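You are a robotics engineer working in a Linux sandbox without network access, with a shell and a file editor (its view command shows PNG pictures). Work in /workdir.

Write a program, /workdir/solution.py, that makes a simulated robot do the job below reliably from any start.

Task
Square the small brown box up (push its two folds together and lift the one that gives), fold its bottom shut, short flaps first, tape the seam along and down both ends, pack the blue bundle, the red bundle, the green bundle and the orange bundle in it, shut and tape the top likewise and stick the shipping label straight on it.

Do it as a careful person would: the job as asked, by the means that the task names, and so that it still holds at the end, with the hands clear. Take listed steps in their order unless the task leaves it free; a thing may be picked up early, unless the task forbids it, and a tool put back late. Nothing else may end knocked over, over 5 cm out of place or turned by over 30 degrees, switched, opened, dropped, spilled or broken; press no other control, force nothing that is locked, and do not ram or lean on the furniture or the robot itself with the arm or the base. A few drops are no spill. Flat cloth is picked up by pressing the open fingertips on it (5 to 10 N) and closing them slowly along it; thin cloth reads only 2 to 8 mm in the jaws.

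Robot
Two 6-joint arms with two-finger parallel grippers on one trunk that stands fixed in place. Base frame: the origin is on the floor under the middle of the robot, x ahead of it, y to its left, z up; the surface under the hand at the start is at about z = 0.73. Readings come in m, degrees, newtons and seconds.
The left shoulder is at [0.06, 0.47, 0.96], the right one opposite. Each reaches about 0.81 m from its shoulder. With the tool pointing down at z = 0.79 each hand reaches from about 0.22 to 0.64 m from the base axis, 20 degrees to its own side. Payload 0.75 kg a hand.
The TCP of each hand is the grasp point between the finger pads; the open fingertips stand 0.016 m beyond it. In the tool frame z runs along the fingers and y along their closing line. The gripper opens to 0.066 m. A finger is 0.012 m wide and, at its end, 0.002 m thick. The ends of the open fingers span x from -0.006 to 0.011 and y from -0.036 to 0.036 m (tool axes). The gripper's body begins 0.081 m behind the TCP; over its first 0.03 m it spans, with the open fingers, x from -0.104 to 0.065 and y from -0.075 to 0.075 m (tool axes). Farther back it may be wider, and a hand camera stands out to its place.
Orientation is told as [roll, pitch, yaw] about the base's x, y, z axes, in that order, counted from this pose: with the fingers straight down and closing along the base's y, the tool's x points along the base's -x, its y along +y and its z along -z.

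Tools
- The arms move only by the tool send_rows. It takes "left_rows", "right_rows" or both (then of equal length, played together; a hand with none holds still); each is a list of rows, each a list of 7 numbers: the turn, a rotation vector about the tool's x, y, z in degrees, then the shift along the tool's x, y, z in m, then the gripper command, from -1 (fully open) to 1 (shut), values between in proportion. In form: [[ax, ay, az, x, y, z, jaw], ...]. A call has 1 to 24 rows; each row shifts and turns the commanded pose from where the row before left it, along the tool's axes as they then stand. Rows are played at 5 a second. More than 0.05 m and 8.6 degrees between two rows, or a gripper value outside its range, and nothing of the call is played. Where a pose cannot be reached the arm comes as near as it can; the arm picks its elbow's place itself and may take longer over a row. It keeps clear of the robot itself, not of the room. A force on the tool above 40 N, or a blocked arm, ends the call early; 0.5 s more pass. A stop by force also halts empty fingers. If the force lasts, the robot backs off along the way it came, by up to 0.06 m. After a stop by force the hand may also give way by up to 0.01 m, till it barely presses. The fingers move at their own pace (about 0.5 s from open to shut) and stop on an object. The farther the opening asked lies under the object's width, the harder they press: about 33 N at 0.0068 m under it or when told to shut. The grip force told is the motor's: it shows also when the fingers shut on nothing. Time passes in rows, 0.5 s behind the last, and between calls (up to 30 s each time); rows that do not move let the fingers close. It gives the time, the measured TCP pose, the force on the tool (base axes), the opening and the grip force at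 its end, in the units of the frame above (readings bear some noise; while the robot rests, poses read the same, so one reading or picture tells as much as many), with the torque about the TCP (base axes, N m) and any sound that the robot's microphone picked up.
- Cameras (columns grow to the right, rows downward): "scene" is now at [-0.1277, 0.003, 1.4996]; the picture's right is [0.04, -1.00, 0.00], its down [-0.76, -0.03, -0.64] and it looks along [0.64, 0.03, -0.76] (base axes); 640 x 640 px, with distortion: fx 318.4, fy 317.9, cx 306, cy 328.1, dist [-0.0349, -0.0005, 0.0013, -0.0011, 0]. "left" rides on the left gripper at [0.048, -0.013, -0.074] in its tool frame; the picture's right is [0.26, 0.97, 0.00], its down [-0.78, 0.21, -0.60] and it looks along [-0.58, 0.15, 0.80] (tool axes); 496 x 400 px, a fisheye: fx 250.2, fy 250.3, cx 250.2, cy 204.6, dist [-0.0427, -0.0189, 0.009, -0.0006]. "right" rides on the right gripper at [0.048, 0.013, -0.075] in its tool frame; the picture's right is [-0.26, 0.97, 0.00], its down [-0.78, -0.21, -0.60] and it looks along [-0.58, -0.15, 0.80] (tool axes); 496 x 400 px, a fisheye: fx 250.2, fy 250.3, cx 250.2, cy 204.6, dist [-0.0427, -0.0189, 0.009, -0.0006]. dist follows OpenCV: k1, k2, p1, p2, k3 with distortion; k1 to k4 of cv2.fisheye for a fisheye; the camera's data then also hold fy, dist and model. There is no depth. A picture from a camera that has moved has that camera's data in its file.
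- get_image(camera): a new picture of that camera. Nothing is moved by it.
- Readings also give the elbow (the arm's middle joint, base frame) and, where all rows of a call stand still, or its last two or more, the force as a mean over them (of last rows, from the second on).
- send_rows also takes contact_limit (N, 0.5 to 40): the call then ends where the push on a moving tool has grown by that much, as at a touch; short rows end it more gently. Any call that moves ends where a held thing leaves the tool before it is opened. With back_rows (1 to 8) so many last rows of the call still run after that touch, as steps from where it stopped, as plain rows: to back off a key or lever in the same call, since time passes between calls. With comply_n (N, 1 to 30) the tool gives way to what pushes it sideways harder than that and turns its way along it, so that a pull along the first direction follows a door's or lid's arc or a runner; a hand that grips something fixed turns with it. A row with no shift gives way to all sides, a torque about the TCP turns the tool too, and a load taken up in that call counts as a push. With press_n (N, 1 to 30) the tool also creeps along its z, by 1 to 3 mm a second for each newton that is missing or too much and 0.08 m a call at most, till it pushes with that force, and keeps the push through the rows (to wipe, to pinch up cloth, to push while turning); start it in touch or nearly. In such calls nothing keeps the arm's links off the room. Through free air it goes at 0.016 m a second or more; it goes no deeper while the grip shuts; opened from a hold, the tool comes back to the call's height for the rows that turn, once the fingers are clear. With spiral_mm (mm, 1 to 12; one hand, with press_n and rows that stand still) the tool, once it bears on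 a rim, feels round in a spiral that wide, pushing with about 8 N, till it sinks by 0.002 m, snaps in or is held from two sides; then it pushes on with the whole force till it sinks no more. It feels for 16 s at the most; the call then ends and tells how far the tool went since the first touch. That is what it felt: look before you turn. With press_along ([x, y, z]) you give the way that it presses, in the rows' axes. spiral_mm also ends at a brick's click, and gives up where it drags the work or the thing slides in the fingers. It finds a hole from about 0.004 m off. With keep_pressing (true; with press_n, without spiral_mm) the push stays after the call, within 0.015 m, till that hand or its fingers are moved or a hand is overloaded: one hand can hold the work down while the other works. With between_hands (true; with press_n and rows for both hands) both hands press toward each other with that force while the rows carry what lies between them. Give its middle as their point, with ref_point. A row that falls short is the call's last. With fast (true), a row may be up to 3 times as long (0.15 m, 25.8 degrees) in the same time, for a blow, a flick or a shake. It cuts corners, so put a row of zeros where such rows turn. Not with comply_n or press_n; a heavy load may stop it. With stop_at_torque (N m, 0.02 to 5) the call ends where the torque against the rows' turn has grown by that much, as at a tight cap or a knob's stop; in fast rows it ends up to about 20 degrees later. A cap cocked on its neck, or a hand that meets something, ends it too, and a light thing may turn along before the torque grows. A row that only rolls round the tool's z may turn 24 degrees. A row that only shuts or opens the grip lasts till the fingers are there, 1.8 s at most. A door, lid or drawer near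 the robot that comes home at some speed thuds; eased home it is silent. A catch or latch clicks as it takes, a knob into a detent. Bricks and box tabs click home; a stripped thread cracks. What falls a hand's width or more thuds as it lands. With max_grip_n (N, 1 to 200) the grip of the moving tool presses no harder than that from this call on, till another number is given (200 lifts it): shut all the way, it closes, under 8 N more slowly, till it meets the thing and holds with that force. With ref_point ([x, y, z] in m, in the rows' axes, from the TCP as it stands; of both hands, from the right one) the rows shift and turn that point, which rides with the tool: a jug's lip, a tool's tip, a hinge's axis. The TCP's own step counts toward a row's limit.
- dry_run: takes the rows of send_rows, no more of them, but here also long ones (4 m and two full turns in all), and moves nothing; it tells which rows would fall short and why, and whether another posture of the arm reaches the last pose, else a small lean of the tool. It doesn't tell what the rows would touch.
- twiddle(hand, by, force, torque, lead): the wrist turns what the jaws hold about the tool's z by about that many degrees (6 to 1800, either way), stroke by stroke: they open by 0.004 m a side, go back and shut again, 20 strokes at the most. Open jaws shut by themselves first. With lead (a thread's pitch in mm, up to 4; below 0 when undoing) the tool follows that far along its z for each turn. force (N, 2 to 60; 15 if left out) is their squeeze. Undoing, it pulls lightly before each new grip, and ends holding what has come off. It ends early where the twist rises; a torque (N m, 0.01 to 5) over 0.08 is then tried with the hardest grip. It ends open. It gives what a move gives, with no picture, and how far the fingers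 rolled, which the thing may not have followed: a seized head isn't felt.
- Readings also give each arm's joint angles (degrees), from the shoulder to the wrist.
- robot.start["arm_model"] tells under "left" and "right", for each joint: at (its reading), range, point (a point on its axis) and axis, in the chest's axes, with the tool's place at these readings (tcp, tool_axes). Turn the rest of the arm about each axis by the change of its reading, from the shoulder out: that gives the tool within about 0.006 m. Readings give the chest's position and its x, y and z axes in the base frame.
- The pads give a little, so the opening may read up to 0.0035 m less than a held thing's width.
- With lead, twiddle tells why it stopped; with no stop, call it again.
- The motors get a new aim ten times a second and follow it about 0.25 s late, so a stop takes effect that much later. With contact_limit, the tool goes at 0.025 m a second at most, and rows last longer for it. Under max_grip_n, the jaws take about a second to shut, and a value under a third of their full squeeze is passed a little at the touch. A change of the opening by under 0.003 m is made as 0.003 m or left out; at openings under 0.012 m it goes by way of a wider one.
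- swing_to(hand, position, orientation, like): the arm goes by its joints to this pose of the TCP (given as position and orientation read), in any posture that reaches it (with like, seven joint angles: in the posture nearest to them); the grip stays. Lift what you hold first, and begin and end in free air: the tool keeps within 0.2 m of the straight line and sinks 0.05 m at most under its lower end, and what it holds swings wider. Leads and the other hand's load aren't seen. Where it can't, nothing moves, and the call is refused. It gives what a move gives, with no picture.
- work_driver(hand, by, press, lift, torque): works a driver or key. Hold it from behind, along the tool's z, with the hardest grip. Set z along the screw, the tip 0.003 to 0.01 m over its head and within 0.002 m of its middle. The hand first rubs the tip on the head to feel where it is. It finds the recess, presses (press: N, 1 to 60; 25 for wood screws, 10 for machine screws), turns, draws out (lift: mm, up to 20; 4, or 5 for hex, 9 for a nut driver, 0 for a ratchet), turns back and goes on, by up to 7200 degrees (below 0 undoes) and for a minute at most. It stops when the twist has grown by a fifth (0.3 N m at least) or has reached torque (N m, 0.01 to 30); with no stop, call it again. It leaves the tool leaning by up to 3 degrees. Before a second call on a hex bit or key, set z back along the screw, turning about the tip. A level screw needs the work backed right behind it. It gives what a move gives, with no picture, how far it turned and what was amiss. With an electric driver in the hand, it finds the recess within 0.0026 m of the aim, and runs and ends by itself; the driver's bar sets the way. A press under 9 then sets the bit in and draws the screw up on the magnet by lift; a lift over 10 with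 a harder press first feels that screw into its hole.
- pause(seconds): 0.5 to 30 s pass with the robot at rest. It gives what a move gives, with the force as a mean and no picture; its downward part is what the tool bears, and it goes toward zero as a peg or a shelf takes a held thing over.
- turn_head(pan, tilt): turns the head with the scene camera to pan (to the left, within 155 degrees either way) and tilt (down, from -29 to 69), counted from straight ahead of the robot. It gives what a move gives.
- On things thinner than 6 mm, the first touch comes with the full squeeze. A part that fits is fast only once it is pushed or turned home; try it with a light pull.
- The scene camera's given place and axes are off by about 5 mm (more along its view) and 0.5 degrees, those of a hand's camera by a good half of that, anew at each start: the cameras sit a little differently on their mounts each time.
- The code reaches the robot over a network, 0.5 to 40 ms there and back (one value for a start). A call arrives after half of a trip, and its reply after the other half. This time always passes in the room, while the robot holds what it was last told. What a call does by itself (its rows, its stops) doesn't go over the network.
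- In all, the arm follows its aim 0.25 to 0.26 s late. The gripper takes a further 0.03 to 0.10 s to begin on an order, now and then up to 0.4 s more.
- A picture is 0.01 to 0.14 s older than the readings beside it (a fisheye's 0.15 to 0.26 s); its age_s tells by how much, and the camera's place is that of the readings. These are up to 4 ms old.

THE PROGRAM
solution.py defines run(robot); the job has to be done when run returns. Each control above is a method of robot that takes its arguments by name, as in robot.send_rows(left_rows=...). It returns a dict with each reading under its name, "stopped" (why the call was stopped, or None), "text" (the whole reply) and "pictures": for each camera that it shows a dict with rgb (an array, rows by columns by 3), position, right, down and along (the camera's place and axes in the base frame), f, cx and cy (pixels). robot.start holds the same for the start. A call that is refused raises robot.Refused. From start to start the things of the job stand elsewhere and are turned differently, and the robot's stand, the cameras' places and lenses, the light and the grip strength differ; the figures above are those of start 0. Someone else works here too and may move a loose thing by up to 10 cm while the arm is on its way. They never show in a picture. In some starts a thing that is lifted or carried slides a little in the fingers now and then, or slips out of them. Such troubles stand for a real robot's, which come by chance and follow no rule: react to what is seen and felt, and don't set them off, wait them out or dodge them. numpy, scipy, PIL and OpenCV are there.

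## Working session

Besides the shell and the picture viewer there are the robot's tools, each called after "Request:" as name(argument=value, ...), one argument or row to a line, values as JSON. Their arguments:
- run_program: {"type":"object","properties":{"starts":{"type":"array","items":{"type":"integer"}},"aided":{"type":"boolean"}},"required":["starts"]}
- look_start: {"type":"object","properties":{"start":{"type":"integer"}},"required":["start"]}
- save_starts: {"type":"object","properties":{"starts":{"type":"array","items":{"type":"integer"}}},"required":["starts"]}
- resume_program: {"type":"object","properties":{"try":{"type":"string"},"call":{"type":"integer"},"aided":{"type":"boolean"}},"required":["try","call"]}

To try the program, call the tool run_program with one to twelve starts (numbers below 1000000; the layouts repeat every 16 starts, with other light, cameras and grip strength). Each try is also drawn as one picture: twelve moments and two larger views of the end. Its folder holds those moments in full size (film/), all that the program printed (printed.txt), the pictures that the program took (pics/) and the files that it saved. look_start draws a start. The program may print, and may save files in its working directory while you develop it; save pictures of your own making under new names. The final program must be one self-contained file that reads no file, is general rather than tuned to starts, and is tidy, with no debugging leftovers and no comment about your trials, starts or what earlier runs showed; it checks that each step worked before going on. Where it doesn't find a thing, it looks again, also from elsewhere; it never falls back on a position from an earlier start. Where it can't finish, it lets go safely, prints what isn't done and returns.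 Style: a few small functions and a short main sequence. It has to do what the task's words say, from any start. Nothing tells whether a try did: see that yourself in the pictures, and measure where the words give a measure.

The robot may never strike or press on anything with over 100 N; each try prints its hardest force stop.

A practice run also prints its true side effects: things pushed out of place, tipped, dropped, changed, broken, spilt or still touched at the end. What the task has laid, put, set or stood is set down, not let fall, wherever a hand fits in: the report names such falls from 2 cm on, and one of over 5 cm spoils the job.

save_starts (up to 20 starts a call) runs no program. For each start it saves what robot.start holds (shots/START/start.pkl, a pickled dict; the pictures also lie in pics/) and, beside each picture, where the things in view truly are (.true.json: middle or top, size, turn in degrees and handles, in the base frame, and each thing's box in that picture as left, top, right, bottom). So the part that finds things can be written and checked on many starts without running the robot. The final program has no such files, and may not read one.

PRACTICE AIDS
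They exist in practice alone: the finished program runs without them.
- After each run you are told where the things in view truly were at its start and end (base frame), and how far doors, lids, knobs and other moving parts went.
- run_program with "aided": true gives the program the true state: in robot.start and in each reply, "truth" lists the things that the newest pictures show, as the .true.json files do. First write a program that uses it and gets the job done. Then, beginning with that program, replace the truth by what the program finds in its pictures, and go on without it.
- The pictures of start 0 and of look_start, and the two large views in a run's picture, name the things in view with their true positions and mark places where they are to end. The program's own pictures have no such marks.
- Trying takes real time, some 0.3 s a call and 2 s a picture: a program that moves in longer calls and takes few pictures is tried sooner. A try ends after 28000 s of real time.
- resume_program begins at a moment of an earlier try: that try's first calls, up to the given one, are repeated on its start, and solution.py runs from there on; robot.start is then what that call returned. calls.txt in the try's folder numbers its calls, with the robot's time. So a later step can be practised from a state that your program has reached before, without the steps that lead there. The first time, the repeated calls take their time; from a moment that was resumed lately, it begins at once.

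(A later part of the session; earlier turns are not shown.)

View /tmp/all.png

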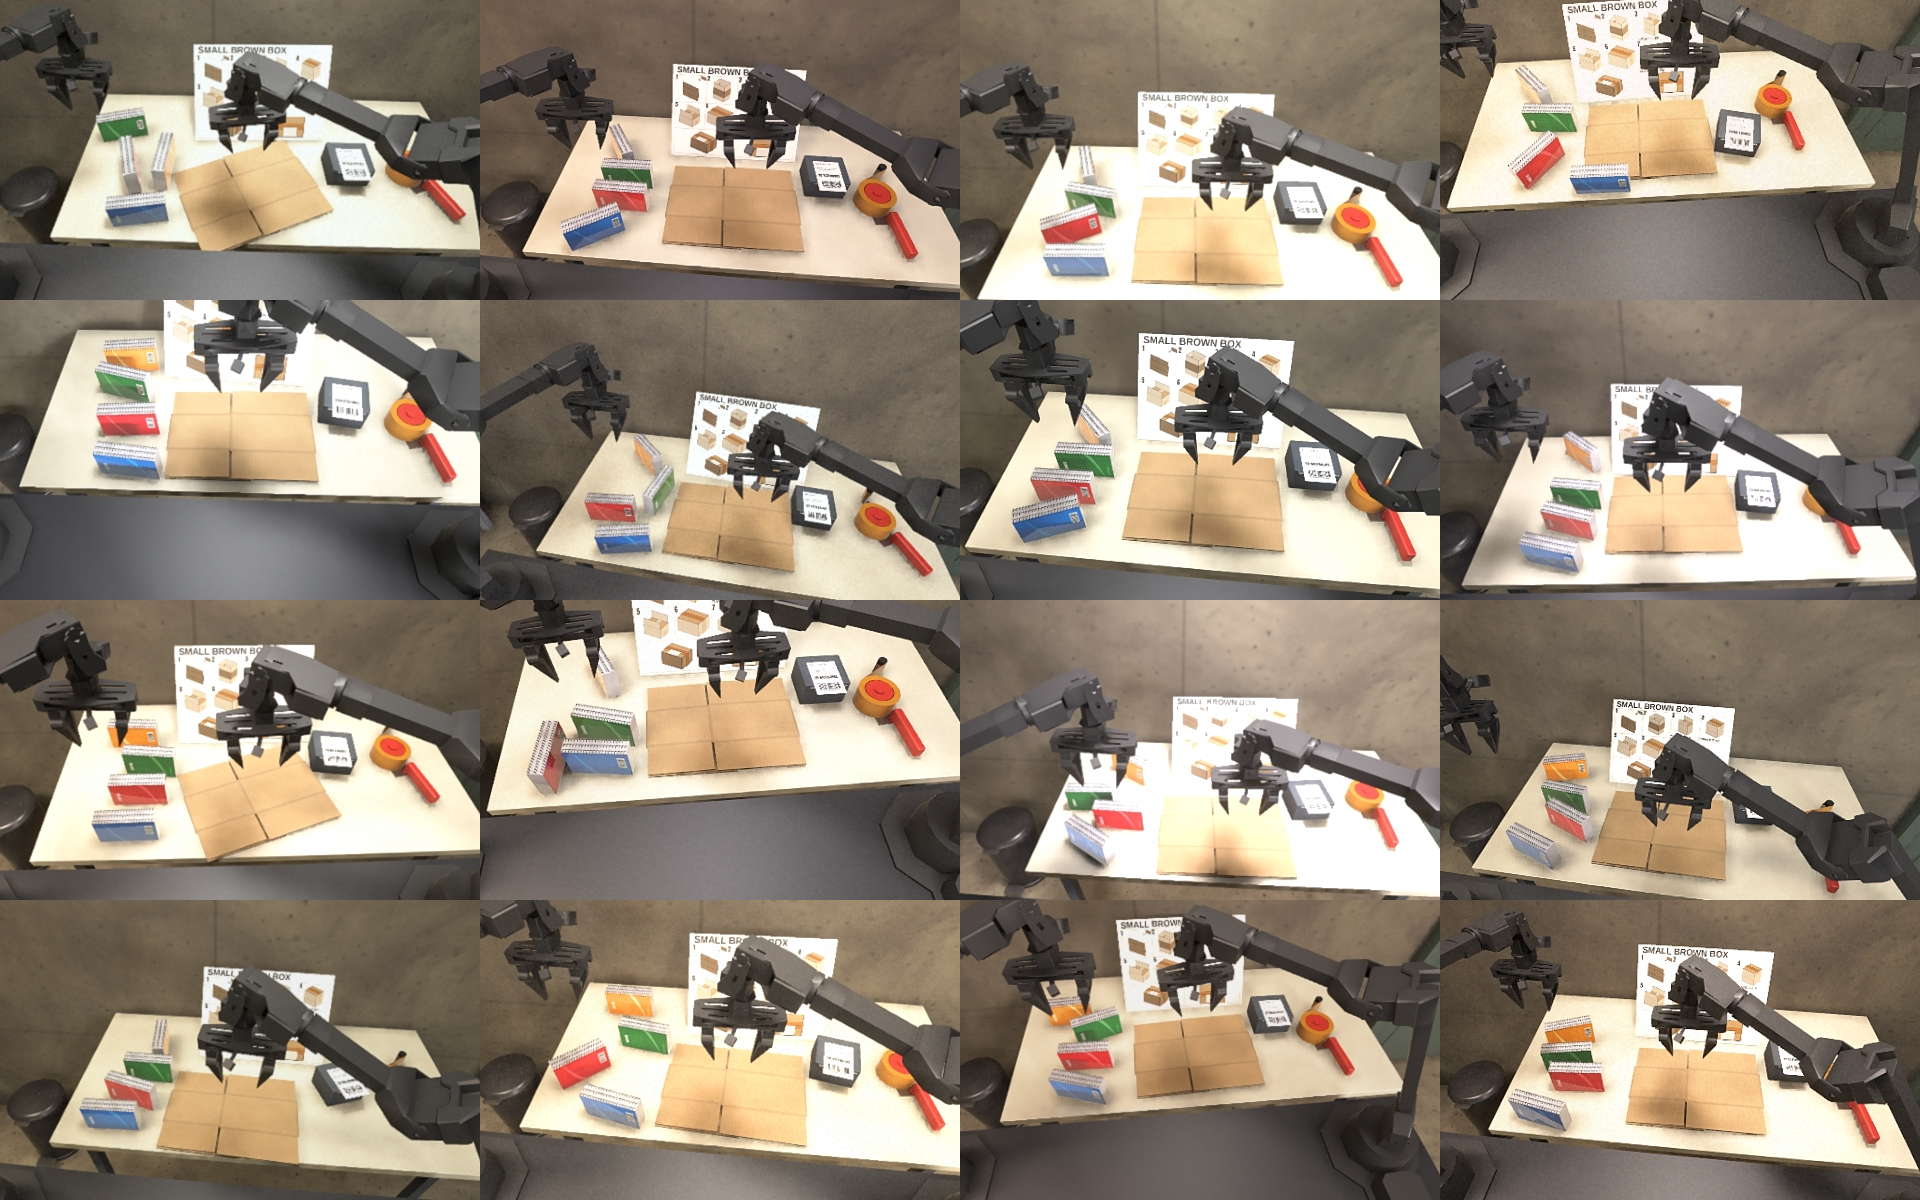

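View /tmp/a.png

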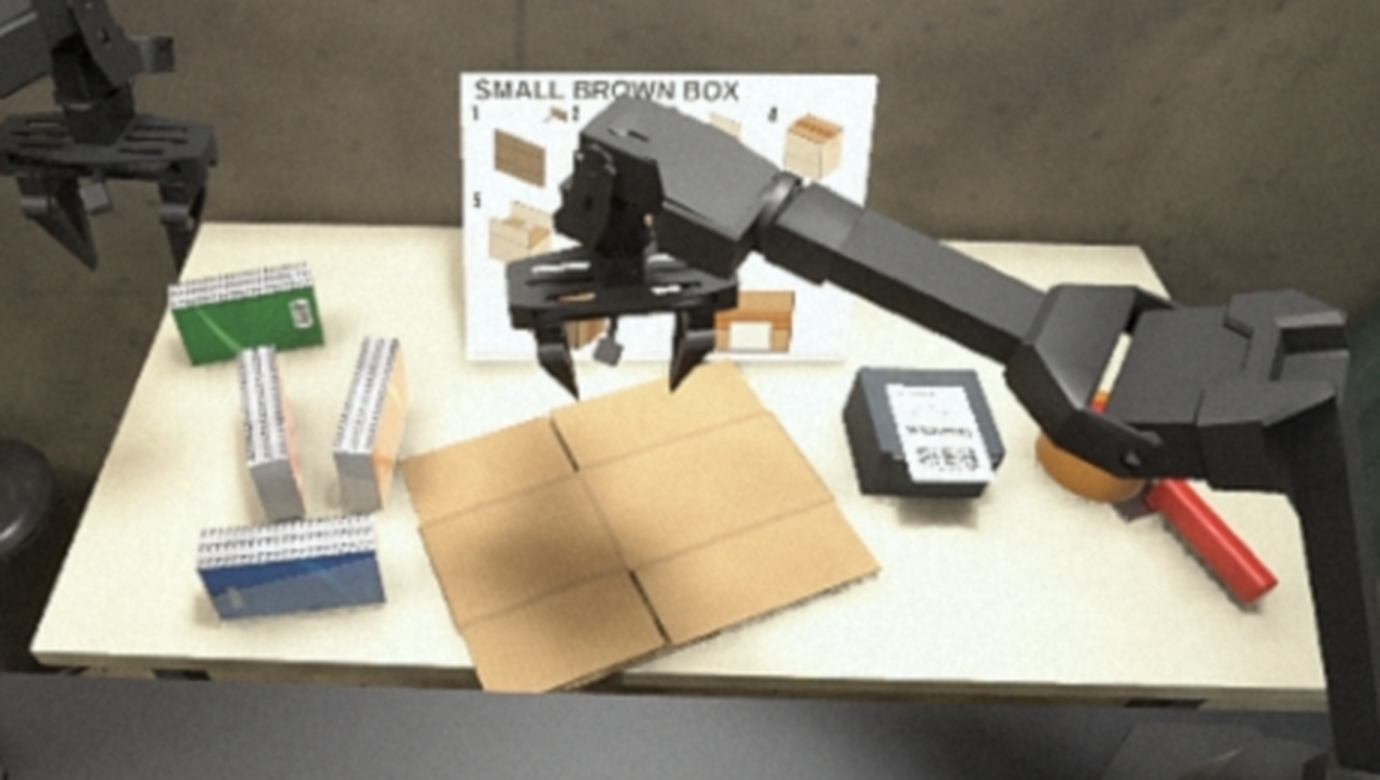

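View /tmp/b.png

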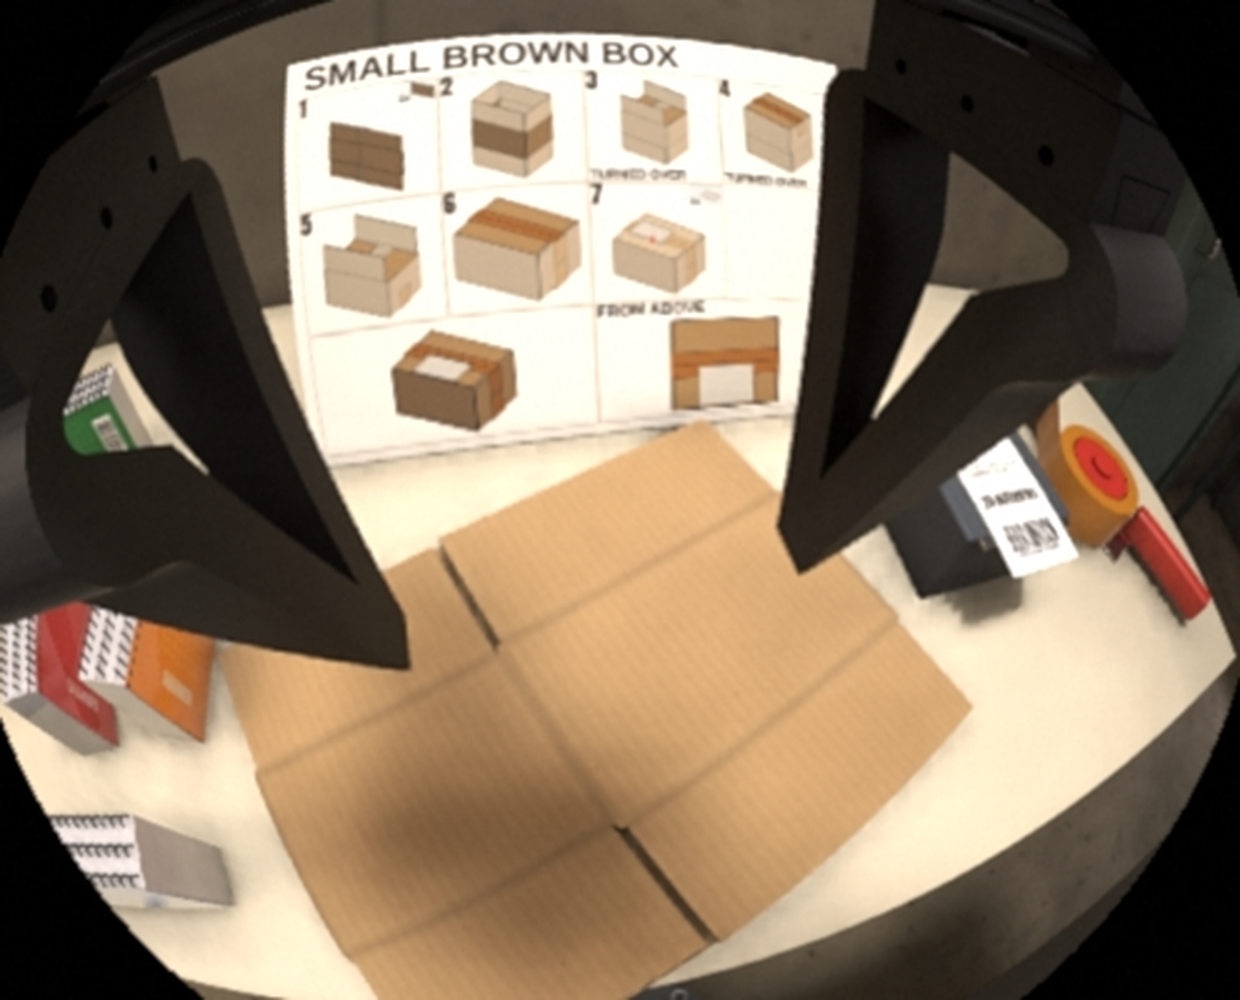

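```bash
cd /workdir; python3 -c "
import json
seen={}
for s in [1,2,15,6,9,14]:
    for c in ['scene','left','right']:
        for t in json.load(open(f'/workdir/shots/{s}/pics/000_{c}.true.json'))['things']:
            if s in (1,2,15) and t['name'] not in seen: seen[t['name']]=(s,t)
for n,(s,t) in seen.items():
    t.pop('box',None)
    if 'bundle' not in n: print(s,t)
"
python3 -c "import mujoco" ; pip list 2>/dev/null | head -50; which gcc g++ cc
mkdir -p dev; cat > dev/explore1.py <<'EOF'
import numpy as np
from scipy.spatial.transform import Rotation as Rot
R0=np.diag([-1.,1,-1])
def rpy2R(o): return Rot.from_euler('xyz',o,degrees=True).as_matrix()@R0
def R2rpy(R): return Rot.from_matrix(R@R0).as_euler('xyz',degrees=True)
def short(r,h): return (r['time_s'],r[h+'_position'],r[h+'_orientation'],r[h+'_contact_force'],r[h+'_opening'],r['stopped'])
def rows_to(p0,Ra,p1,Rb,jaw,step=0.04,ang=7):
    rv=Rot.from_matrix(Ra.T@Rb).as_rotvec()
    n=int(max(1,np.ceil(np.linalg.norm(p1-p0)/step),np.ceil(np.degrees(np.linalg.norm(rv))/ang)))
    rows=[];R=Ra
    for i in range(n):
        rows.append([*np.degrees(rv/n),*(R.T@(p1-p0)/n),jaw]); R=R@Rot.from_rotvec(rv/n).as_matrix()
    return rows
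def run(robot):
    print([a for a in dir(robot) if not a.startswith('_')])
    r=robot.start
    cmd={h:(np.array(r[h+'_position']),rpy2R(r[h+'_orientation'])) for h in('left','right')}
    for i in range(3):
        r=robot.send_rows(right_rows=[[0,0,0,0,0,0,-1]]*2); print(short(r,'right'),list(r['pictures']))
    print(r['text'])
    def go(h,p,o,jaw=-1):
        p=np.array(p,float);R=rpy2R(o)
        rows=rows_to(*cmd[h],p,R,jaw)
        for i in range(0,len(rows),24):
            r=robot.send_rows(**{h+'_rows':rows[i:i+24]})
        cmd[h]=(p,R); print('goal',p,o,short(r,h)); return r
    go('right',[0.52,-0.08,0.93],[0,-45,0]); g=robot.get_image(camera='right'); print(g['text'],g.keys())
    go('right',[0.45,-0.3,1.0],[0,0,0])
    go('right',[0.40,-0.34,0.88],[0,0,0]); robot.get_image(camera='right')
    go('right',[0.40,-0.50,0.92],[0,0,0]); robot.get_image(camera='right')
    go('right',[0.32,-0.50,0.92],[0,20,0]); robot.get_image(camera='right')
    go('right',[0.50,-0.50,0.88],[0,25,0]); robot.get_image(camera='right')
    go('right',[0.45,-0.50,0.88],[0,0,90]); robot.get_image(camera='right')
    go('right',[0.45,-0.50,0.88],[0,0,0])
    go('right',[0.45,-0.50,0.88],[0,0,-90]); robot.get_image(camera='right')
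    go('right',[0.35,-0.50,1.1],[0,0,0])
    robot.get_image(camera='scene')
    print(robot.dry_run(right_rows=[[0,0,0,-0.5,0,0,0]])['text'])
EOF
cp dev/explore1.py solution.py
```

```text
1 {'name': 'small brown box', 'centre': [0.446, 0.023, 0.732], 'size': [0.22, 0.121, 0.004], 'yaw': -90.0, 'tilt': 0, 'foot_top_z': [0.73, 0.733]}
1 {'name': 'small brown box inside', 'top': [0.391, 0.023, 0.816], 'size': [0.208, 0.153], 'yaw': -90.0}
1 {'name': 'shipping label', 'centre': [0.521, -0.34, 0.805], 'size': [0.076, 0.114, 0.0], 'yaw': -90.0, 'tilt': 0, 'foot_top_z': [0.804, 0.806]}
1 {'name': 'small brown box back bottom flap', 'centre': [0.343, -0.142, 0.741], 'handles': [[0.31, -0.178, 0.741]], 'moves': 'turns', 'axis': [0.0, -1.0, 0.0], 'pivot': [0.385, -0.142, 0.741], 'now': 0.0, 'shut_open': [90.0, 0.0]}
1 {'name': 'small brown box back wall', 'centre': [0.446, -0.142, 0.741], 'moves': 'turns', 'axis': [-1.0, 0.0, 0.0], 'pivot': [0.446, -0.252, 0.739], 'now': 178.0, 'shut_open': [90.0, 0.0]}
1 {'name': 'small brown box front bottom flap', 'centre': [0.343, 0.023, 0.732], 'handles': [[0.31, 0.058, 0.732]], 'moves': 'turns', 'axis': [0.0, 1.0, 0.0], 'pivot': [0.385, 0.023, 0.732], 'now': 0.0, 'shut_open': [90.0, 0.0]}
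1 {'name': 'small brown box left bottom flap', 'centre': [0.347, 0.05, 0.739], 'handles': [[0.314, 0.024, 0.739]], 'moves': 'turns', 'axis': [0.0, -1.0, 0.03], 'pivot': [0.389, 0.05, 0.739], 'now': 0.0, 'shut_open': [90.0, 0.0]}
1 {'name': 'small brown box left wall', 'centre': [0.446, 0.05, 0.739], 'moves': 'turns', 'axis': [-1.0, 0.0, 0.0], 'pivot': [0.446, -0.032, 0.74], 'now': 2.0, 'shut_open': [90.0, 0.0]}
1 {'name': 'small brown box back top flap', 'centre': [0.549, -0.142, 0.741], 'handles': [[0.582, -0.142, 0.741]], 'moves': 'turns', 'axis': [0.0, 1.0, 0.0], 'pivot': [0.507, -0.142, 0.741], 'now': 0.0, 'shut_open': [90.0, 0.0]}
1 {'name': 'small brown box front top flap', 'centre': [0.549, 0.023, 0.732], 'handles': [[0.582, 0.023, 0.732]], 'moves': 'turns', 'axis': [0.0, -1.0, 0.0], 'pivot': [0.507, 0.023, 0.732], 'now': 0.0, 'shut_open': [90.0, 0.0]}
1 {'name': 'small brown box left top flap', 'centre': [0.545, 0.05, 0.739], 'handles': [[0.578, 0.05, 0.739]], 'moves': 'turns', 'axis': [0.0, 1.0, -0.03], 'pivot': [0.503, 0.05, 0.739], 'now': 0.0, 'shut_open': [90.0, 0.0]}
1 {'name': 'label feeder', 'centre': [0.547, -0.34, 0.767], 'size': [0.12, 0.118, 0.075], 'yaw': -90.0, 'tilt': 0, 'foot_top_z': [0.73, 0.805]}
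15 {'name': 'leaflet', 'centre': [0.735, -0.06, 0.863], 'size': [0.42, 0.193, 0.265], 'yaw': -90.0, 'tilt': 0, 'foot_top_z': [0.73, 0.995]}which: no gcc in (/usr/local/sbin:/usr/local/bin:/usr/sbin:/usr/bin:/sbin:/bin)
which: no g++ in (/usr/local/sbin:/usr/local/bin:/usr/sbin:/usr/bin:/sbin:/bin)
which: no cc in (/usr/local/sbin:/usr/local/bin:/usr/sbin:/usr/bin:/sbin:/bin)
```

Request:
run_program(
  starts=[1],
  aided=true,
)

```text
start 1: the program ran to its end; ended at 25 s after 22 calls; force stops 0; side effects: none; picture: runs/002_start1/film.png
truly, at the start (base frame, m): small brown box middle [0.446, 0.023, 0.732], turned -90.0 degrees; blue bundle middle [0.309, 0.308, 0.78], turned 121.0 degrees; small brown box inside top [0.391, 0.023, 0.816], turned -90.0 degrees; red bundle middle [0.416, 0.26, 0.78], turned -91.0 degrees; green bundle middle [0.501, 0.26, 0.78], turned -89.0 degrees; orange bundle middle [0.61, 0.306, 0.78], turned 31.0 degrees; shipping label middle [0.521, -0.34, 0.805], turned -90.0 degrees; small brown box back bottom flap middle [0.343, -0.142, 0.741], turned to 0.0 degrees (shut 90.0, open 0.0); small brown box back wall middle [0.446, -0.142, 0.741], turned to 178.0 degrees (shut 90.0, open 0.0); small brown box front bottom flap middle [0.343, 0.023, 0.732], turned to 0.0 degrees (shut 90.0, open 0.0); small brown box left bottom flap middle [0.347, 0.05, 0.739], turned to 0.0 degrees (shut 90.0, open 0.0); small brown box left wall middle [0.446, 0.05, 0.739], turned to 2.0 degrees (shut 90.0, open 0.0); small brown box back top flap middle [0.549, -0.142, 0.741], turned to 0.0 degrees (shut 90.0, open 0.0); small brown box front top flap middle [0.549, 0.023, 0.732], turned to 0.0 degrees (shut 90.0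, open 0.0); small brown box left top flap middle [0.545, 0.05, 0.739], turned to 0.0 degrees (shut 90.0, open 0.0); label feeder middle [0.547, -0.34, 0.767], turned -90.0 degrees
truly, at the end (base frame, m): small brown box middle [0.446, 0.023, 0.732], turned -90.0 degrees; blue bundle middle [0.309, 0.308, 0.78], turned 121.0 degrees; small brown box inside top [0.391, 0.023, 0.816], turned -90.0 degrees; red bundle middle [0.416, 0.26, 0.78], turned -91.0 degrees; green bundle middle [0.501, 0.26, 0.78], turned -89.0 degrees; orange bundle middle [0.61, 0.306, 0.78], turned 31.0 degrees; shipping label middle [0.521, -0.34, 0.805], turned -90.0 degrees; red tape gun middle [0.45, -0.493, 0.759], turned 5.0 degrees; small brown box left bottom flap middle [0.347, 0.05, 0.739], turned to 0.0 degrees (shut 90.0, open 0.0); small brown box left wall middle [0.446, 0.05, 0.739], turned to 2.0 degrees (shut 90.0, open 0.0); small brown box front bottom flap middle [0.343, 0.023, 0.732], turned to 0.0 degrees (shut 90.0, open 0.0); label feeder middle [0.547, -0.34, 0.767], turned -90.0 degrees; small brown box left top flap middle [0.545, 0.05, 0.739], turned to 0.0 degrees (shut 90.0, open 0.0); small brown box front top flap middle [0.549, 0.023, 0.732], turned to 0.0 degrees (shut 90.0, open 0.0)
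truly, parts that move: small brown box back bottom flap turns from 90 (shut) to 0 (open) degrees: 0 at the start, 0 to 0 on the way, 0 at the end; small brown box back wall turns from 90 (shut) to 0 (open) degrees: 178 at the start, 178 to 178 on the way, 178 at the end; small brown box front bottom flap turns from 90 (shut) to 0 (open) degrees: 0 at the start, 0 to 0 on the way, 0 at the end; small brown box left bottom flap turns from 90 (shut) to 0 (open) degrees: 0 at the start, 0 to 0 on the way, 0 at the end; small brown box left wall turns from 90 (shut) to 0 (open) degrees: 2 at the start, 2 to 2 on the way, 2 at the end; small brown box back top flap turns from 90 (shut) to 0 (open) degrees: 0 at the start, 0 to 0 on the way, 0 at the end; small brown box front top flap turns from 90 (shut) to 0 (open) degrees: 0 at the start, 0 to 0 on the way, 0 at the end; small brown box left top flap turns from 90 (shut) to 0 (open) degrees: 0 at the start, 0 to 0 on the way, 0 at the end
0.0741, 1.0244], [-1.1, 0.8, 0.4], [2.2, 1.5, 1.0], 0.066, None) []
(1.9, [0.3439, -0.0741, 1.0244], [-1.2, 0.9, 0.4], [1.5, 2.6, 1.2], 0.066, None) []
(2.8, [0.3439, -0.0741, 1.0243], [-1.2, 0.9, 0.4], [2.1, 1.9, 1.2], 0.066, None) []
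time_s: 2.8
left_position: [0.3725, 0.2937, 1.028]
left_orientation: [0.7, 0.9, -0.1]
left_contact_force: [-0.2, 0.4, -1.1]
left_mean force: [-0.11, 0.55, -0.71]
left_wrist_torque: [-0.09, -0.04, -0.06]
left_opening: 0.066
left_grasp_force: 0.0
left_joint angles: [29.5, 1.0, 0.0, 95.0, -0.1, 85.2, 29.4]
left_elbow: [0.1161, 0.4382, 1.259]
right_position: [0.3439, -0.0741, 1.0243]
right_orientation: [-1.2, 0.9, 0.4]
right_contact_force: [2.1, 1.9, 1.2]
right_mean force: [1.4, 1.9, 1.3]
right_wrist_torque: [0.07, 0.01, 0.01]
right_opening: 0.066
right_grasp_force: 0.0
right_joint angles: [54.4, 28.0, 0.0, 56.8, 0.0, 96.6, 53.9]
right_elbow: [0.1731, -0.3129, 1.197]
right joints allow a turn about the tool's z of: [120.0, -220.0]
chest position: [0.0001, 0.0, 0.96]
chest axes: [[1.0, 0.0, 0.0], [0.0, 1.0, 0.0], [0.0, 0.0, 1.0]]
head pan, tilt: [4.9, 45.6]
goal [ 0.52 -0.08  0.93] [0, -45, 0] (4.7, [0.518, -0.0766, 0.9349], [1.2, -44.8, -0.7], [1.0, 0.5, 3.2], 0.066, None)
taken dict_keys(['stopped', 'text', 'taken', 'truth', 'pictures'])
goal [ 0.45 -0.3   1.  ] [0, 0, 0] (6.7, [0.4451, -0.3007, 0.9941], [0.2, 1.2, 0.0], [1.1, 0.1, -3.6], 0.066, None)
goal [ 0.4  -0.34  0.88] [0, 0, 0] (8.0, [0.397, -0.3368, 0.8789], [0.5, 0.5, -0.1], [6.8, 3.5, -1.4], 0.066, None)
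goal [ 0.4  -0.5   0.92] [0, 0, 0] (9.5, [0.393, -0.4975, 0.9132], [1.3, 1.1, -0.3], [0.2, 0.7, -3.5], 0.066, None)
goal [ 0.32 -0.5   0.92] [0, 20, 0] (10.7, [0.3192, -0.4975, 0.9175], [1.4, 19.8, 0.6], [6.5, -0.8, -0.9], 0.066, None)
goal [ 0.5  -0.5   0.88] [0, 25, 0] (12.2, [0.4948, -0.4999, 0.8775], [1.6, 25.2, 0.8], [-9.8, -1.3, 0.5], 0.066, None)
goal [ 0.45 -0.5   0.88] [0, 0, 90] (15.5, [0.4514, -0.4948, 0.873], [0.8, -1.1, 89.9], [7.8, -0.4, -0.9], 0.066, None)
goal [ 0.45 -0.5   0.88] [0, 0, 0] (18.6, [0.449, -0.4962, 0.8723], [1.3, 1.0, 0.8], [5.2, -1.4, -2.4], 0.066, None)
goal [ 0.45 -0.5   0.88] [0, 0, -90] (21.7, [0.4485, -0.4962, 0.8725], [-1.1, 1.5, -89.0], [4.3, -1.0, -3.0], 0.066, None)
goal [ 0.35 -0.5   1.1 ] [0, 0, 0] (24.9, [0.3505, -0.4993, 1.0909], [1.3, 1.2, 0.0], [0.1, 1.3, -4.1], 0.066, None)
right hand would fall short: row 1 (row 1: the arm is stretched; short by 0.29 m and 0.0 degrees; no clear posture reaches the last pose from here)
```

```bash
cd /workdir; ls -R runs/002_start1 | head -60; head -3 runs/002_start1/printed.txt; head -8 runs/002_start1/calls.txt
cat > dev/mont.py <<'EOF'
import sys
from PIL import Image, ImageDraw
def mont(files,out='/tmp/m.png',cols=3,scale=1.0,crop=None,rot=False):
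    ims=[]
    for f in files:
        im=Image.open(f).convert('RGB')
        if crop and 'scene' in f: im=im.crop(crop)
        if rot and 'scene' not in f: im=im.rotate(180)
        im=im.resize((int(im.width*scale),int(im.height*scale)),Image.LANCZOS)
        ImageDraw.Draw(im).text((3,3),f.split('/')[-1],fill=(0,255,0)); ims.append(im)
    w=max(i.width for i in ims);h=max(i.height for i in ims)
    W=Image.new('RGB',(w*min(cols,len(ims)),h*((len(ims)+cols-1)//cols)))
    for k,i in enumerate(ims): W.paste(i,((k%cols)*w,(k//cols)*h))
    W.save(out)
if __name__=='__main__':
    import argparse
    a=argparse.ArgumentParser();a.add_argument('f',nargs='+');a.add_argument('-c',type=int,default=3);a.add_argument('-s',type=float,default=1);a.add_argument('-k',default=None);a.add_argument('-r',action='store_true');a.add_argument('-o',default='/tmp/m.png')
    a=a.parse_args(); mont(a.f,a.o,a.c,a.s,tuple(map(int,a.k.split(','))) if a.k else None,a.r)
EOF
python3 dev/mont.py $(ls runs/002_start1/pics/*right.png | tail -6) -r -s 1.3
```

```text
runs/002_start1:
calls.txt
film
film.png
pics
printed.txt
solution.py

runs/002_start1/film:
00_0s.png
01_7s.png
02_7s.png
03_12s.png
04_12s.png
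05_19s.png
06_19s.png
07_25s.png
08_25s.png
09_25s.png
10_25s.png
11_25s.png

runs/002_start1/pics:
000_left.json
000_left.png
000_right.json
000_right.png
000_scene.json
000_scene.png
005_right.json
005_right.png
009_right.json
009_right.png
011_right.json
011_right.png
013_right.json
013_right.png
016_right.json
016_right.png
018_right.json
018_right.png
022_right.json
022_right.png
025_scene.json
025_scene.png
['Refused', 'start']
(0.9, [0.3439, -0.0741, 1.0244], [-1.1, 0.8, 0.4], [2.2, 1.5, 1.0], 0.066, None) []
(1.9, [0.3439, -0.0741, 1.0244], [-1.2, 0.9, 0.4], [1.5, 2.6, 1.2], 0.066, None) []
1 0.9 s send_rows
2 1.9 s send_rows
3 2.8 s send_rows
4 4.7 s send_rows
5 4.7 s get_image
6 6.7 s send_rows
7 8.0 s send_rows
8 8.0 s get_image
```

View /tmp/m.png

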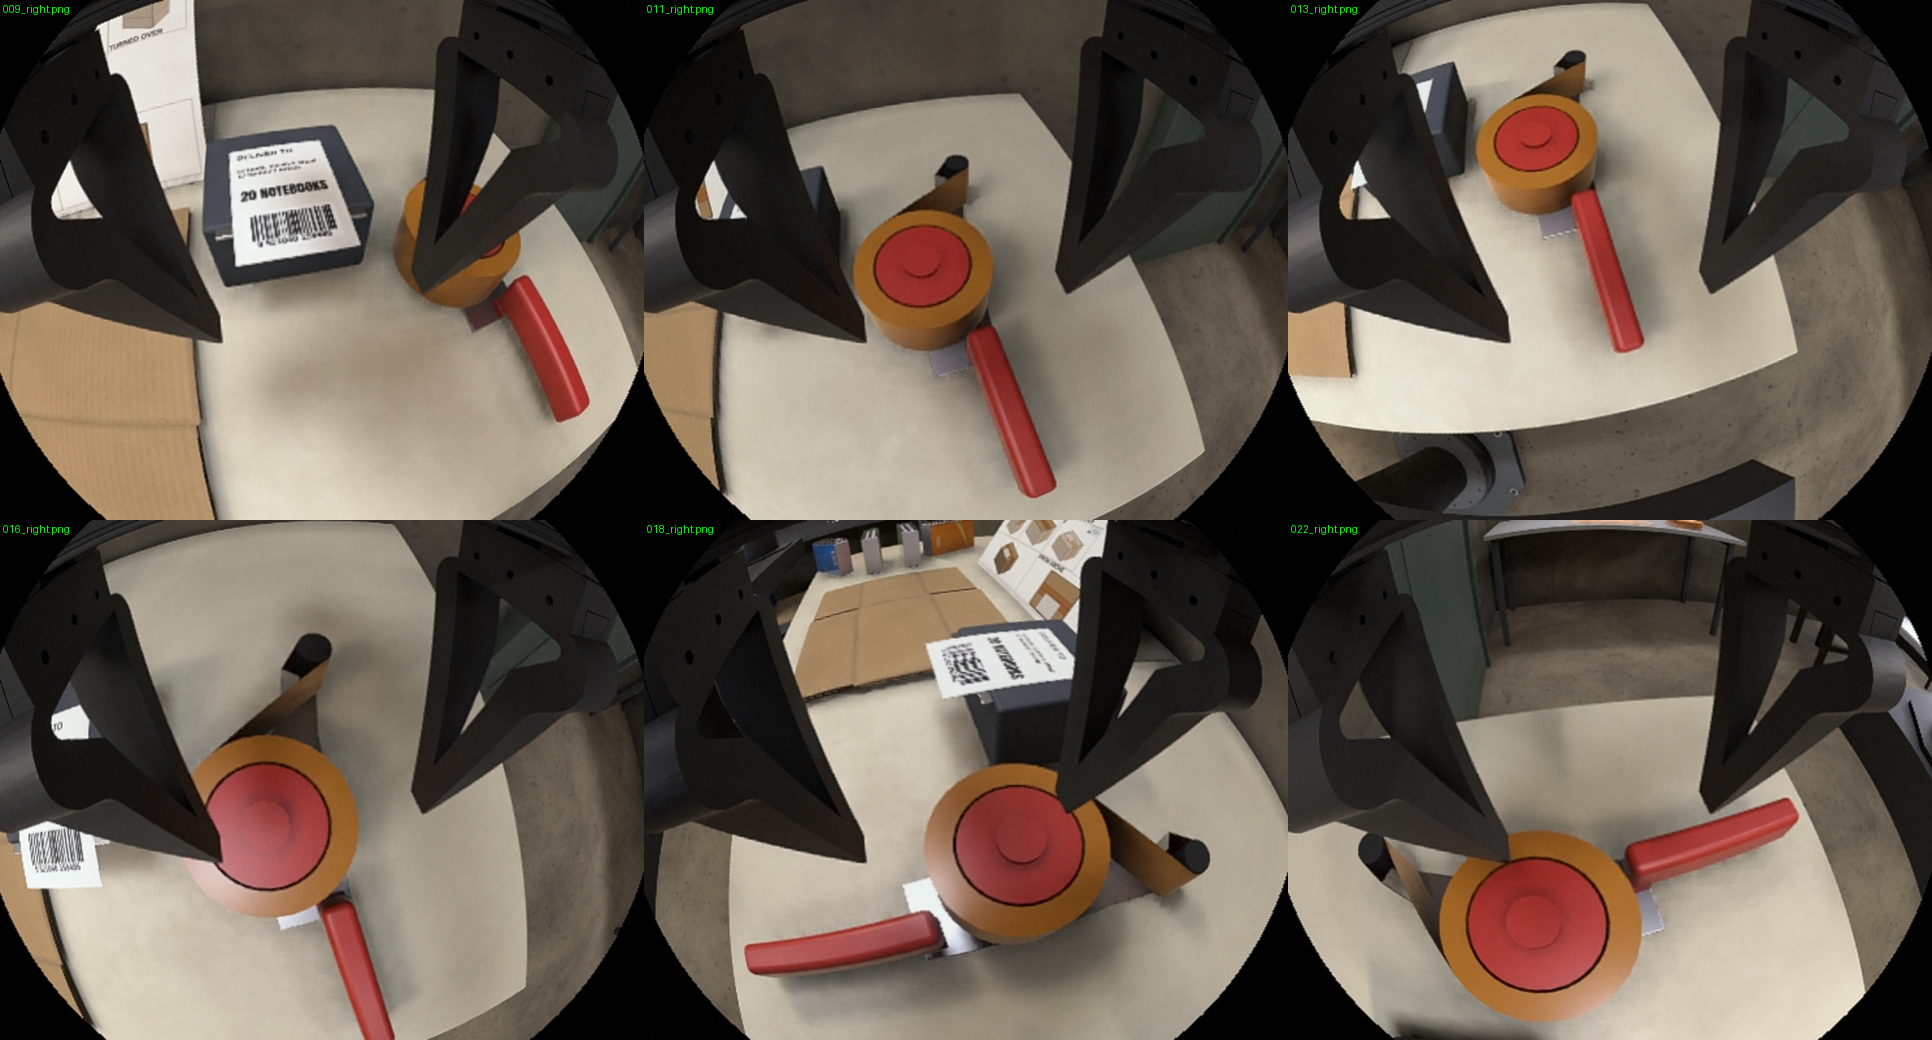

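```bash
cd /workdir; python3 -c "
from PIL import Image
d='runs/002_start1/pics/'
W=Image.new('RGB',(1800,1100))
for k,(f,c) in enumerate([('016',(170,60,290,200)),('018',(330,190,450,330)),('022',(30,210,150,350))]):
    W.paste(Image.open(d+f+'_right.png').rotate(180).crop(c).resize((480,560),Image.LANCZOS),(0 if k!=1 else 480,0 if k<2 else 550))
W.paste(Image.open(d+'005_right.png').rotate(180).resize((840,677),Image.LANCZOS),(960,0))
W.paste(Image.open(d+'025_scene.png').crop((130,200,640,460)).resize((830,423),Image.LANCZOS),(960,677))
W.paste(Image.open(d+'013_right.png').rotate(180).crop((160,20,280,160)).resize((480,560),Image.LANCZOS),(480,550))
W.save('/tmp/m.png')
"
```

```text
(no output)
```

View /tmp/m.png

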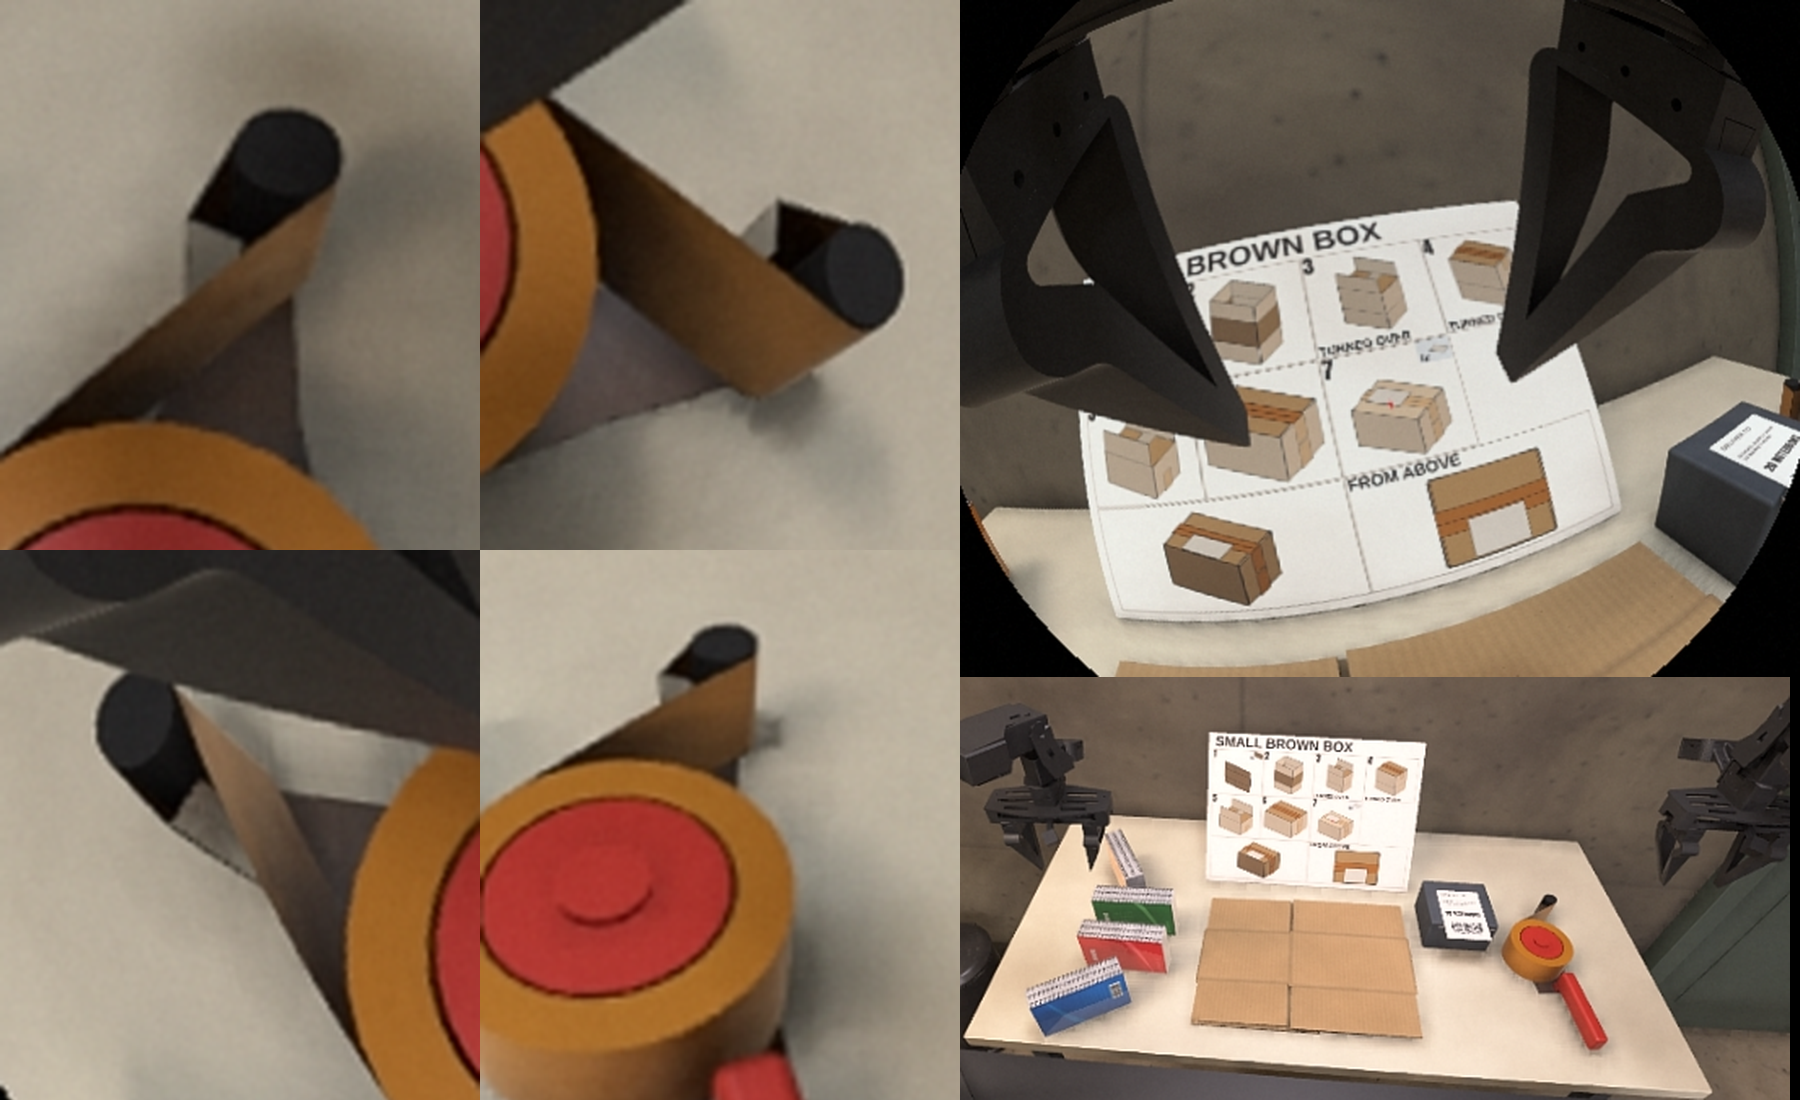

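View /workdir/runs/002_start1/film.png

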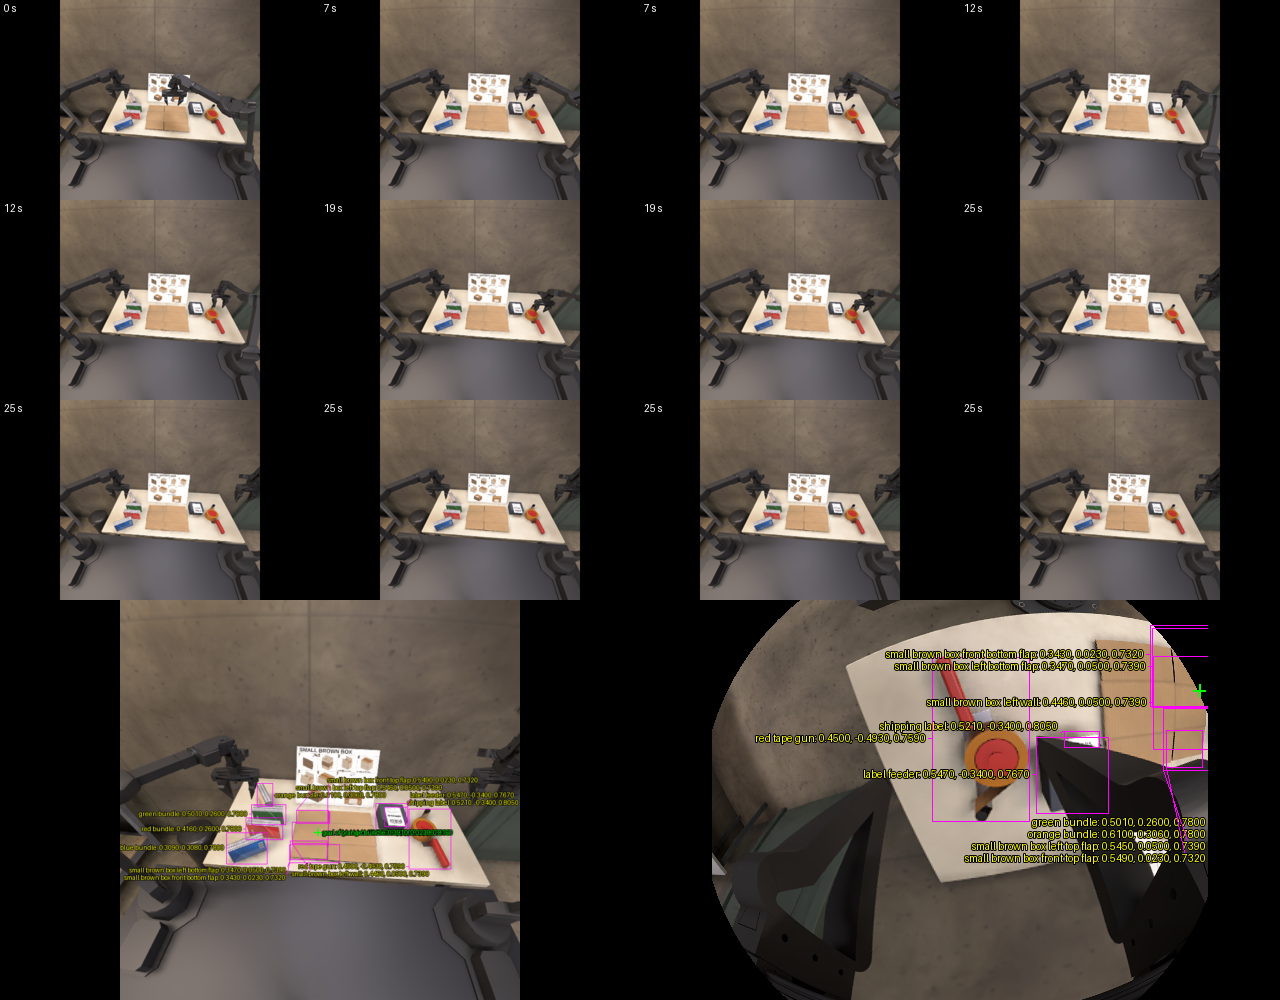

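```bash
cd /workdir
cat > dev/base.py <<'EOF'
import numpy as np
import cv2
from scipy.spatial.transform import Rotation as Rot

HANDS = ("left", "right")
DOWN = np.diag([-1.0, 1.0, -1.0])
X, Y, Z = np.eye(3)


def unit(v):
    v = np.asarray(v, float)
    return v / np.linalg.norm(v)


def rot(axis, deg):
    return Rot.from_rotvec(unit(axis) * np.radians(deg)).as_matrix()


def pose(p=(0, 0, 0), R=None):
    T = np.eye(4)
    T[:3, 3] = p
    if R is not None:
        T[:3, :3] = R
    return T


def inv(T):
    return pose(-T[:3, :3].T @ T[:3, 3], T[:3, :3].T)


def at(T, p):
    return np.asarray(p, float) @ T[:3, :3].T + T[:3, 3]


def shifted(T, d):
    return pose(T[:3, 3] + d, T[:3, :3])


def rpy(o):
    return Rot.from_euler("xyz", o, degrees=True).as_matrix() @ DOWN


def angles(R):
    return Rot.from_matrix(R @ DOWN).as_euler("xyz", degrees=True)


def rotvec(R):
    return Rot.from_matrix(R).as_rotvec()


def aim(z, x=None, y=None):
    """Tool axes with the fingers along z and the x or y axis as near as can be to the one given."""
    z = unit(z)
    x = np.cross(y, z) if x is None else np.asarray(x, float) - z * np.dot(x, z)
    x = unit(x)
    return np.column_stack([x, np.cross(z, x), z])


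def blend(A, B, s):
    turn = Rot.from_rotvec(s * rotvec(A[:3, :3].T @ B[:3, :3])).as_matrix()
    return pose(A[:3, 3] + s * (B[:3, 3] - A[:3, 3]), A[:3, :3] @ turn)


def gap(A, B):
    return np.linalg.norm(A[:3, 3] - B[:3, 3]), np.degrees(np.linalg.norm(rotvec(A[:3, :3].T @ B[:3, :3])))


UPPER, FORE, HAND_LENGTH, KINK = np.hypot(0.3, 0.06), 0.3, 0.2, np.degrees(np.arctan2(0.06, 0.3))
LIMITS = np.array([[-175, 175], [-104, 70], [2, 178], [-175, 175], [-105, 126], [-175, 175]], float)
SIDE = {"left": -1, "right": 1}


def shoulder(h):
    return np.array([0.06, -0.47 * SIDE[h], 0.96])


def links(h, q):
    """Points and axes of the six joints, and the tool's pose, at these joint angles."""
    s = SIDE[h]
    R1 = rot(Z, s * q[0])
    R2 = R1 @ rot(Y, q[1])
    elbow = shoulder(h) + R2 @ [0.06, 0, 0.3]
    R3 = R2 @ rot(Y, q[2])
    wrist = elbow + FORE * R3[:, 2]
    R4 = R3 @ rot(Z, s * q[3])
    R5 = R4 @ rot(Y, q[4])
    R6 = R5 @ rot(Z, s * q[5])
    points = np.array([shoulder(h), shoulder(h), elbow, wrist, wrist, wrist])
    axes = np.array([s * Z, R1[:, 1], R1[:, 1], s * R3[:, 2], R4[:, 1], s * R5[:, 2]])
    return points, axes, pose(wrist + HAND_LENGTH * R6[:, 2], R6)


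def postures(h, T):
    """Joint angles with the elbow up that put the tool at T: the two ways of the wrist."""
    s = SIDE[h]
    w = T[:3, 3] - HAND_LENGTH * T[:3, 2] - shoulder(h)
    d = np.linalg.norm(w)
    c = (d * d - UPPER ** 2 - FORE ** 2) / (2 * UPPER * FORE)
    if abs(c) >= 1:
        return []
    bend = np.arccos(c)
    lean = np.arctan2(np.hypot(w[0], w[1]), w[2]) - np.arctan2(FORE * np.sin(bend), UPPER + FORE * c)
    q1, q2, q3 = np.degrees(np.arctan2(w[1], w[0])), np.degrees(lean) - KINK, np.degrees(bend) + KINK
    M = (rot(Z, q1) @ rot(Y, q2 + q3)).T @ T[:3, :3]
    a, b, g = np.degrees([np.arctan2(M[1, 2], M[0, 2]), np.arccos(np.clip(M[2, 2], -1, 1)), np.arctan2(M[2, 1], -M[2, 0])])
    return [np.array([s * q1, q2, q3, wrap(s * (a + k)), sign * b, wrap(s * (g + k))]) for k, sign in ((0, 1), (180, -1))]


def wrap(deg, period=360.0):
    return (deg + period / 2) % period - period / 2
EOF
cat > dev/t_kin.py <<'EOF'
exec(open('/workdir/dev/base.py').read())
import pickle
for s in range(4):
    d=pickle.load(open(f'/workdir/shots/{s}/start.pkl','rb'))
    for h in HANDS:
        m=d['arm_model'][h]; q=np.delete(m['at'],2)
        P,A,T=links(h,q)
        print(h,np.round(T[:3,3]-d[h+'_position'],4),np.round(angles(T[:3,:3])-d[h+'_orientation'],2),np.round(np.abs(A-np.delete(m['axis'],2,0)).max(1),3),np.round(postures(h,T)[0]-q,3))
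EOF
python3 dev/t_kin.py
```

```text
left [ 0.0006 -0.0002 -0.0004] [-0.02  0.06 -0.08] [0. 0. 0. 0. 0. 0.] [-0.  0. -0.  0.  0. -0.]
right [-0.      0.0004 -0.0006] [0.02 0.01 0.05] [0. 0. 0. 0. 0. 0.] [ 0. -0.  0. -0. -0.  0.]
left [ 0.0005 -0.0004 -0.0004] [ 0.01  0.01 -0.11] [0. 0. 0. 0. 0. 0.] [-0.  0.  0. -0. -0. -0.]
right [-0.      0.0002 -0.0004] [-0.03  0.1   0.07] [0. 0. 0. 0. 0. 0.] [-0.  0.  0.  0. -0. -0.]
left [ 0.0004 -0.0004 -0.0002] [ 0.04  0.02 -0.09] [0. 0. 0. 0. 0. 0.] [ 0.  0. -0.  0.  0.  0.]
right [ 0.0001  0.0005 -0.0006] [0.01 0.01 0.04] [0. 0. 0. 0. 0. 0.] [ 0. -0.  0.  0. -0. -0.]
left [ 0.0003  0.     -0.0003] [-0.05  0.03 -0.08] [0. 0. 0. 0. 0. 0.] [ 0.  0. -0. -0.  0.  0.]
right [ 0.0003  0.0005 -0.0006] [0.   0.07 0.05] [0. 0. 0. 0. 0. 0.] [ 0. -0. -0. -0.  0. -0.]
```

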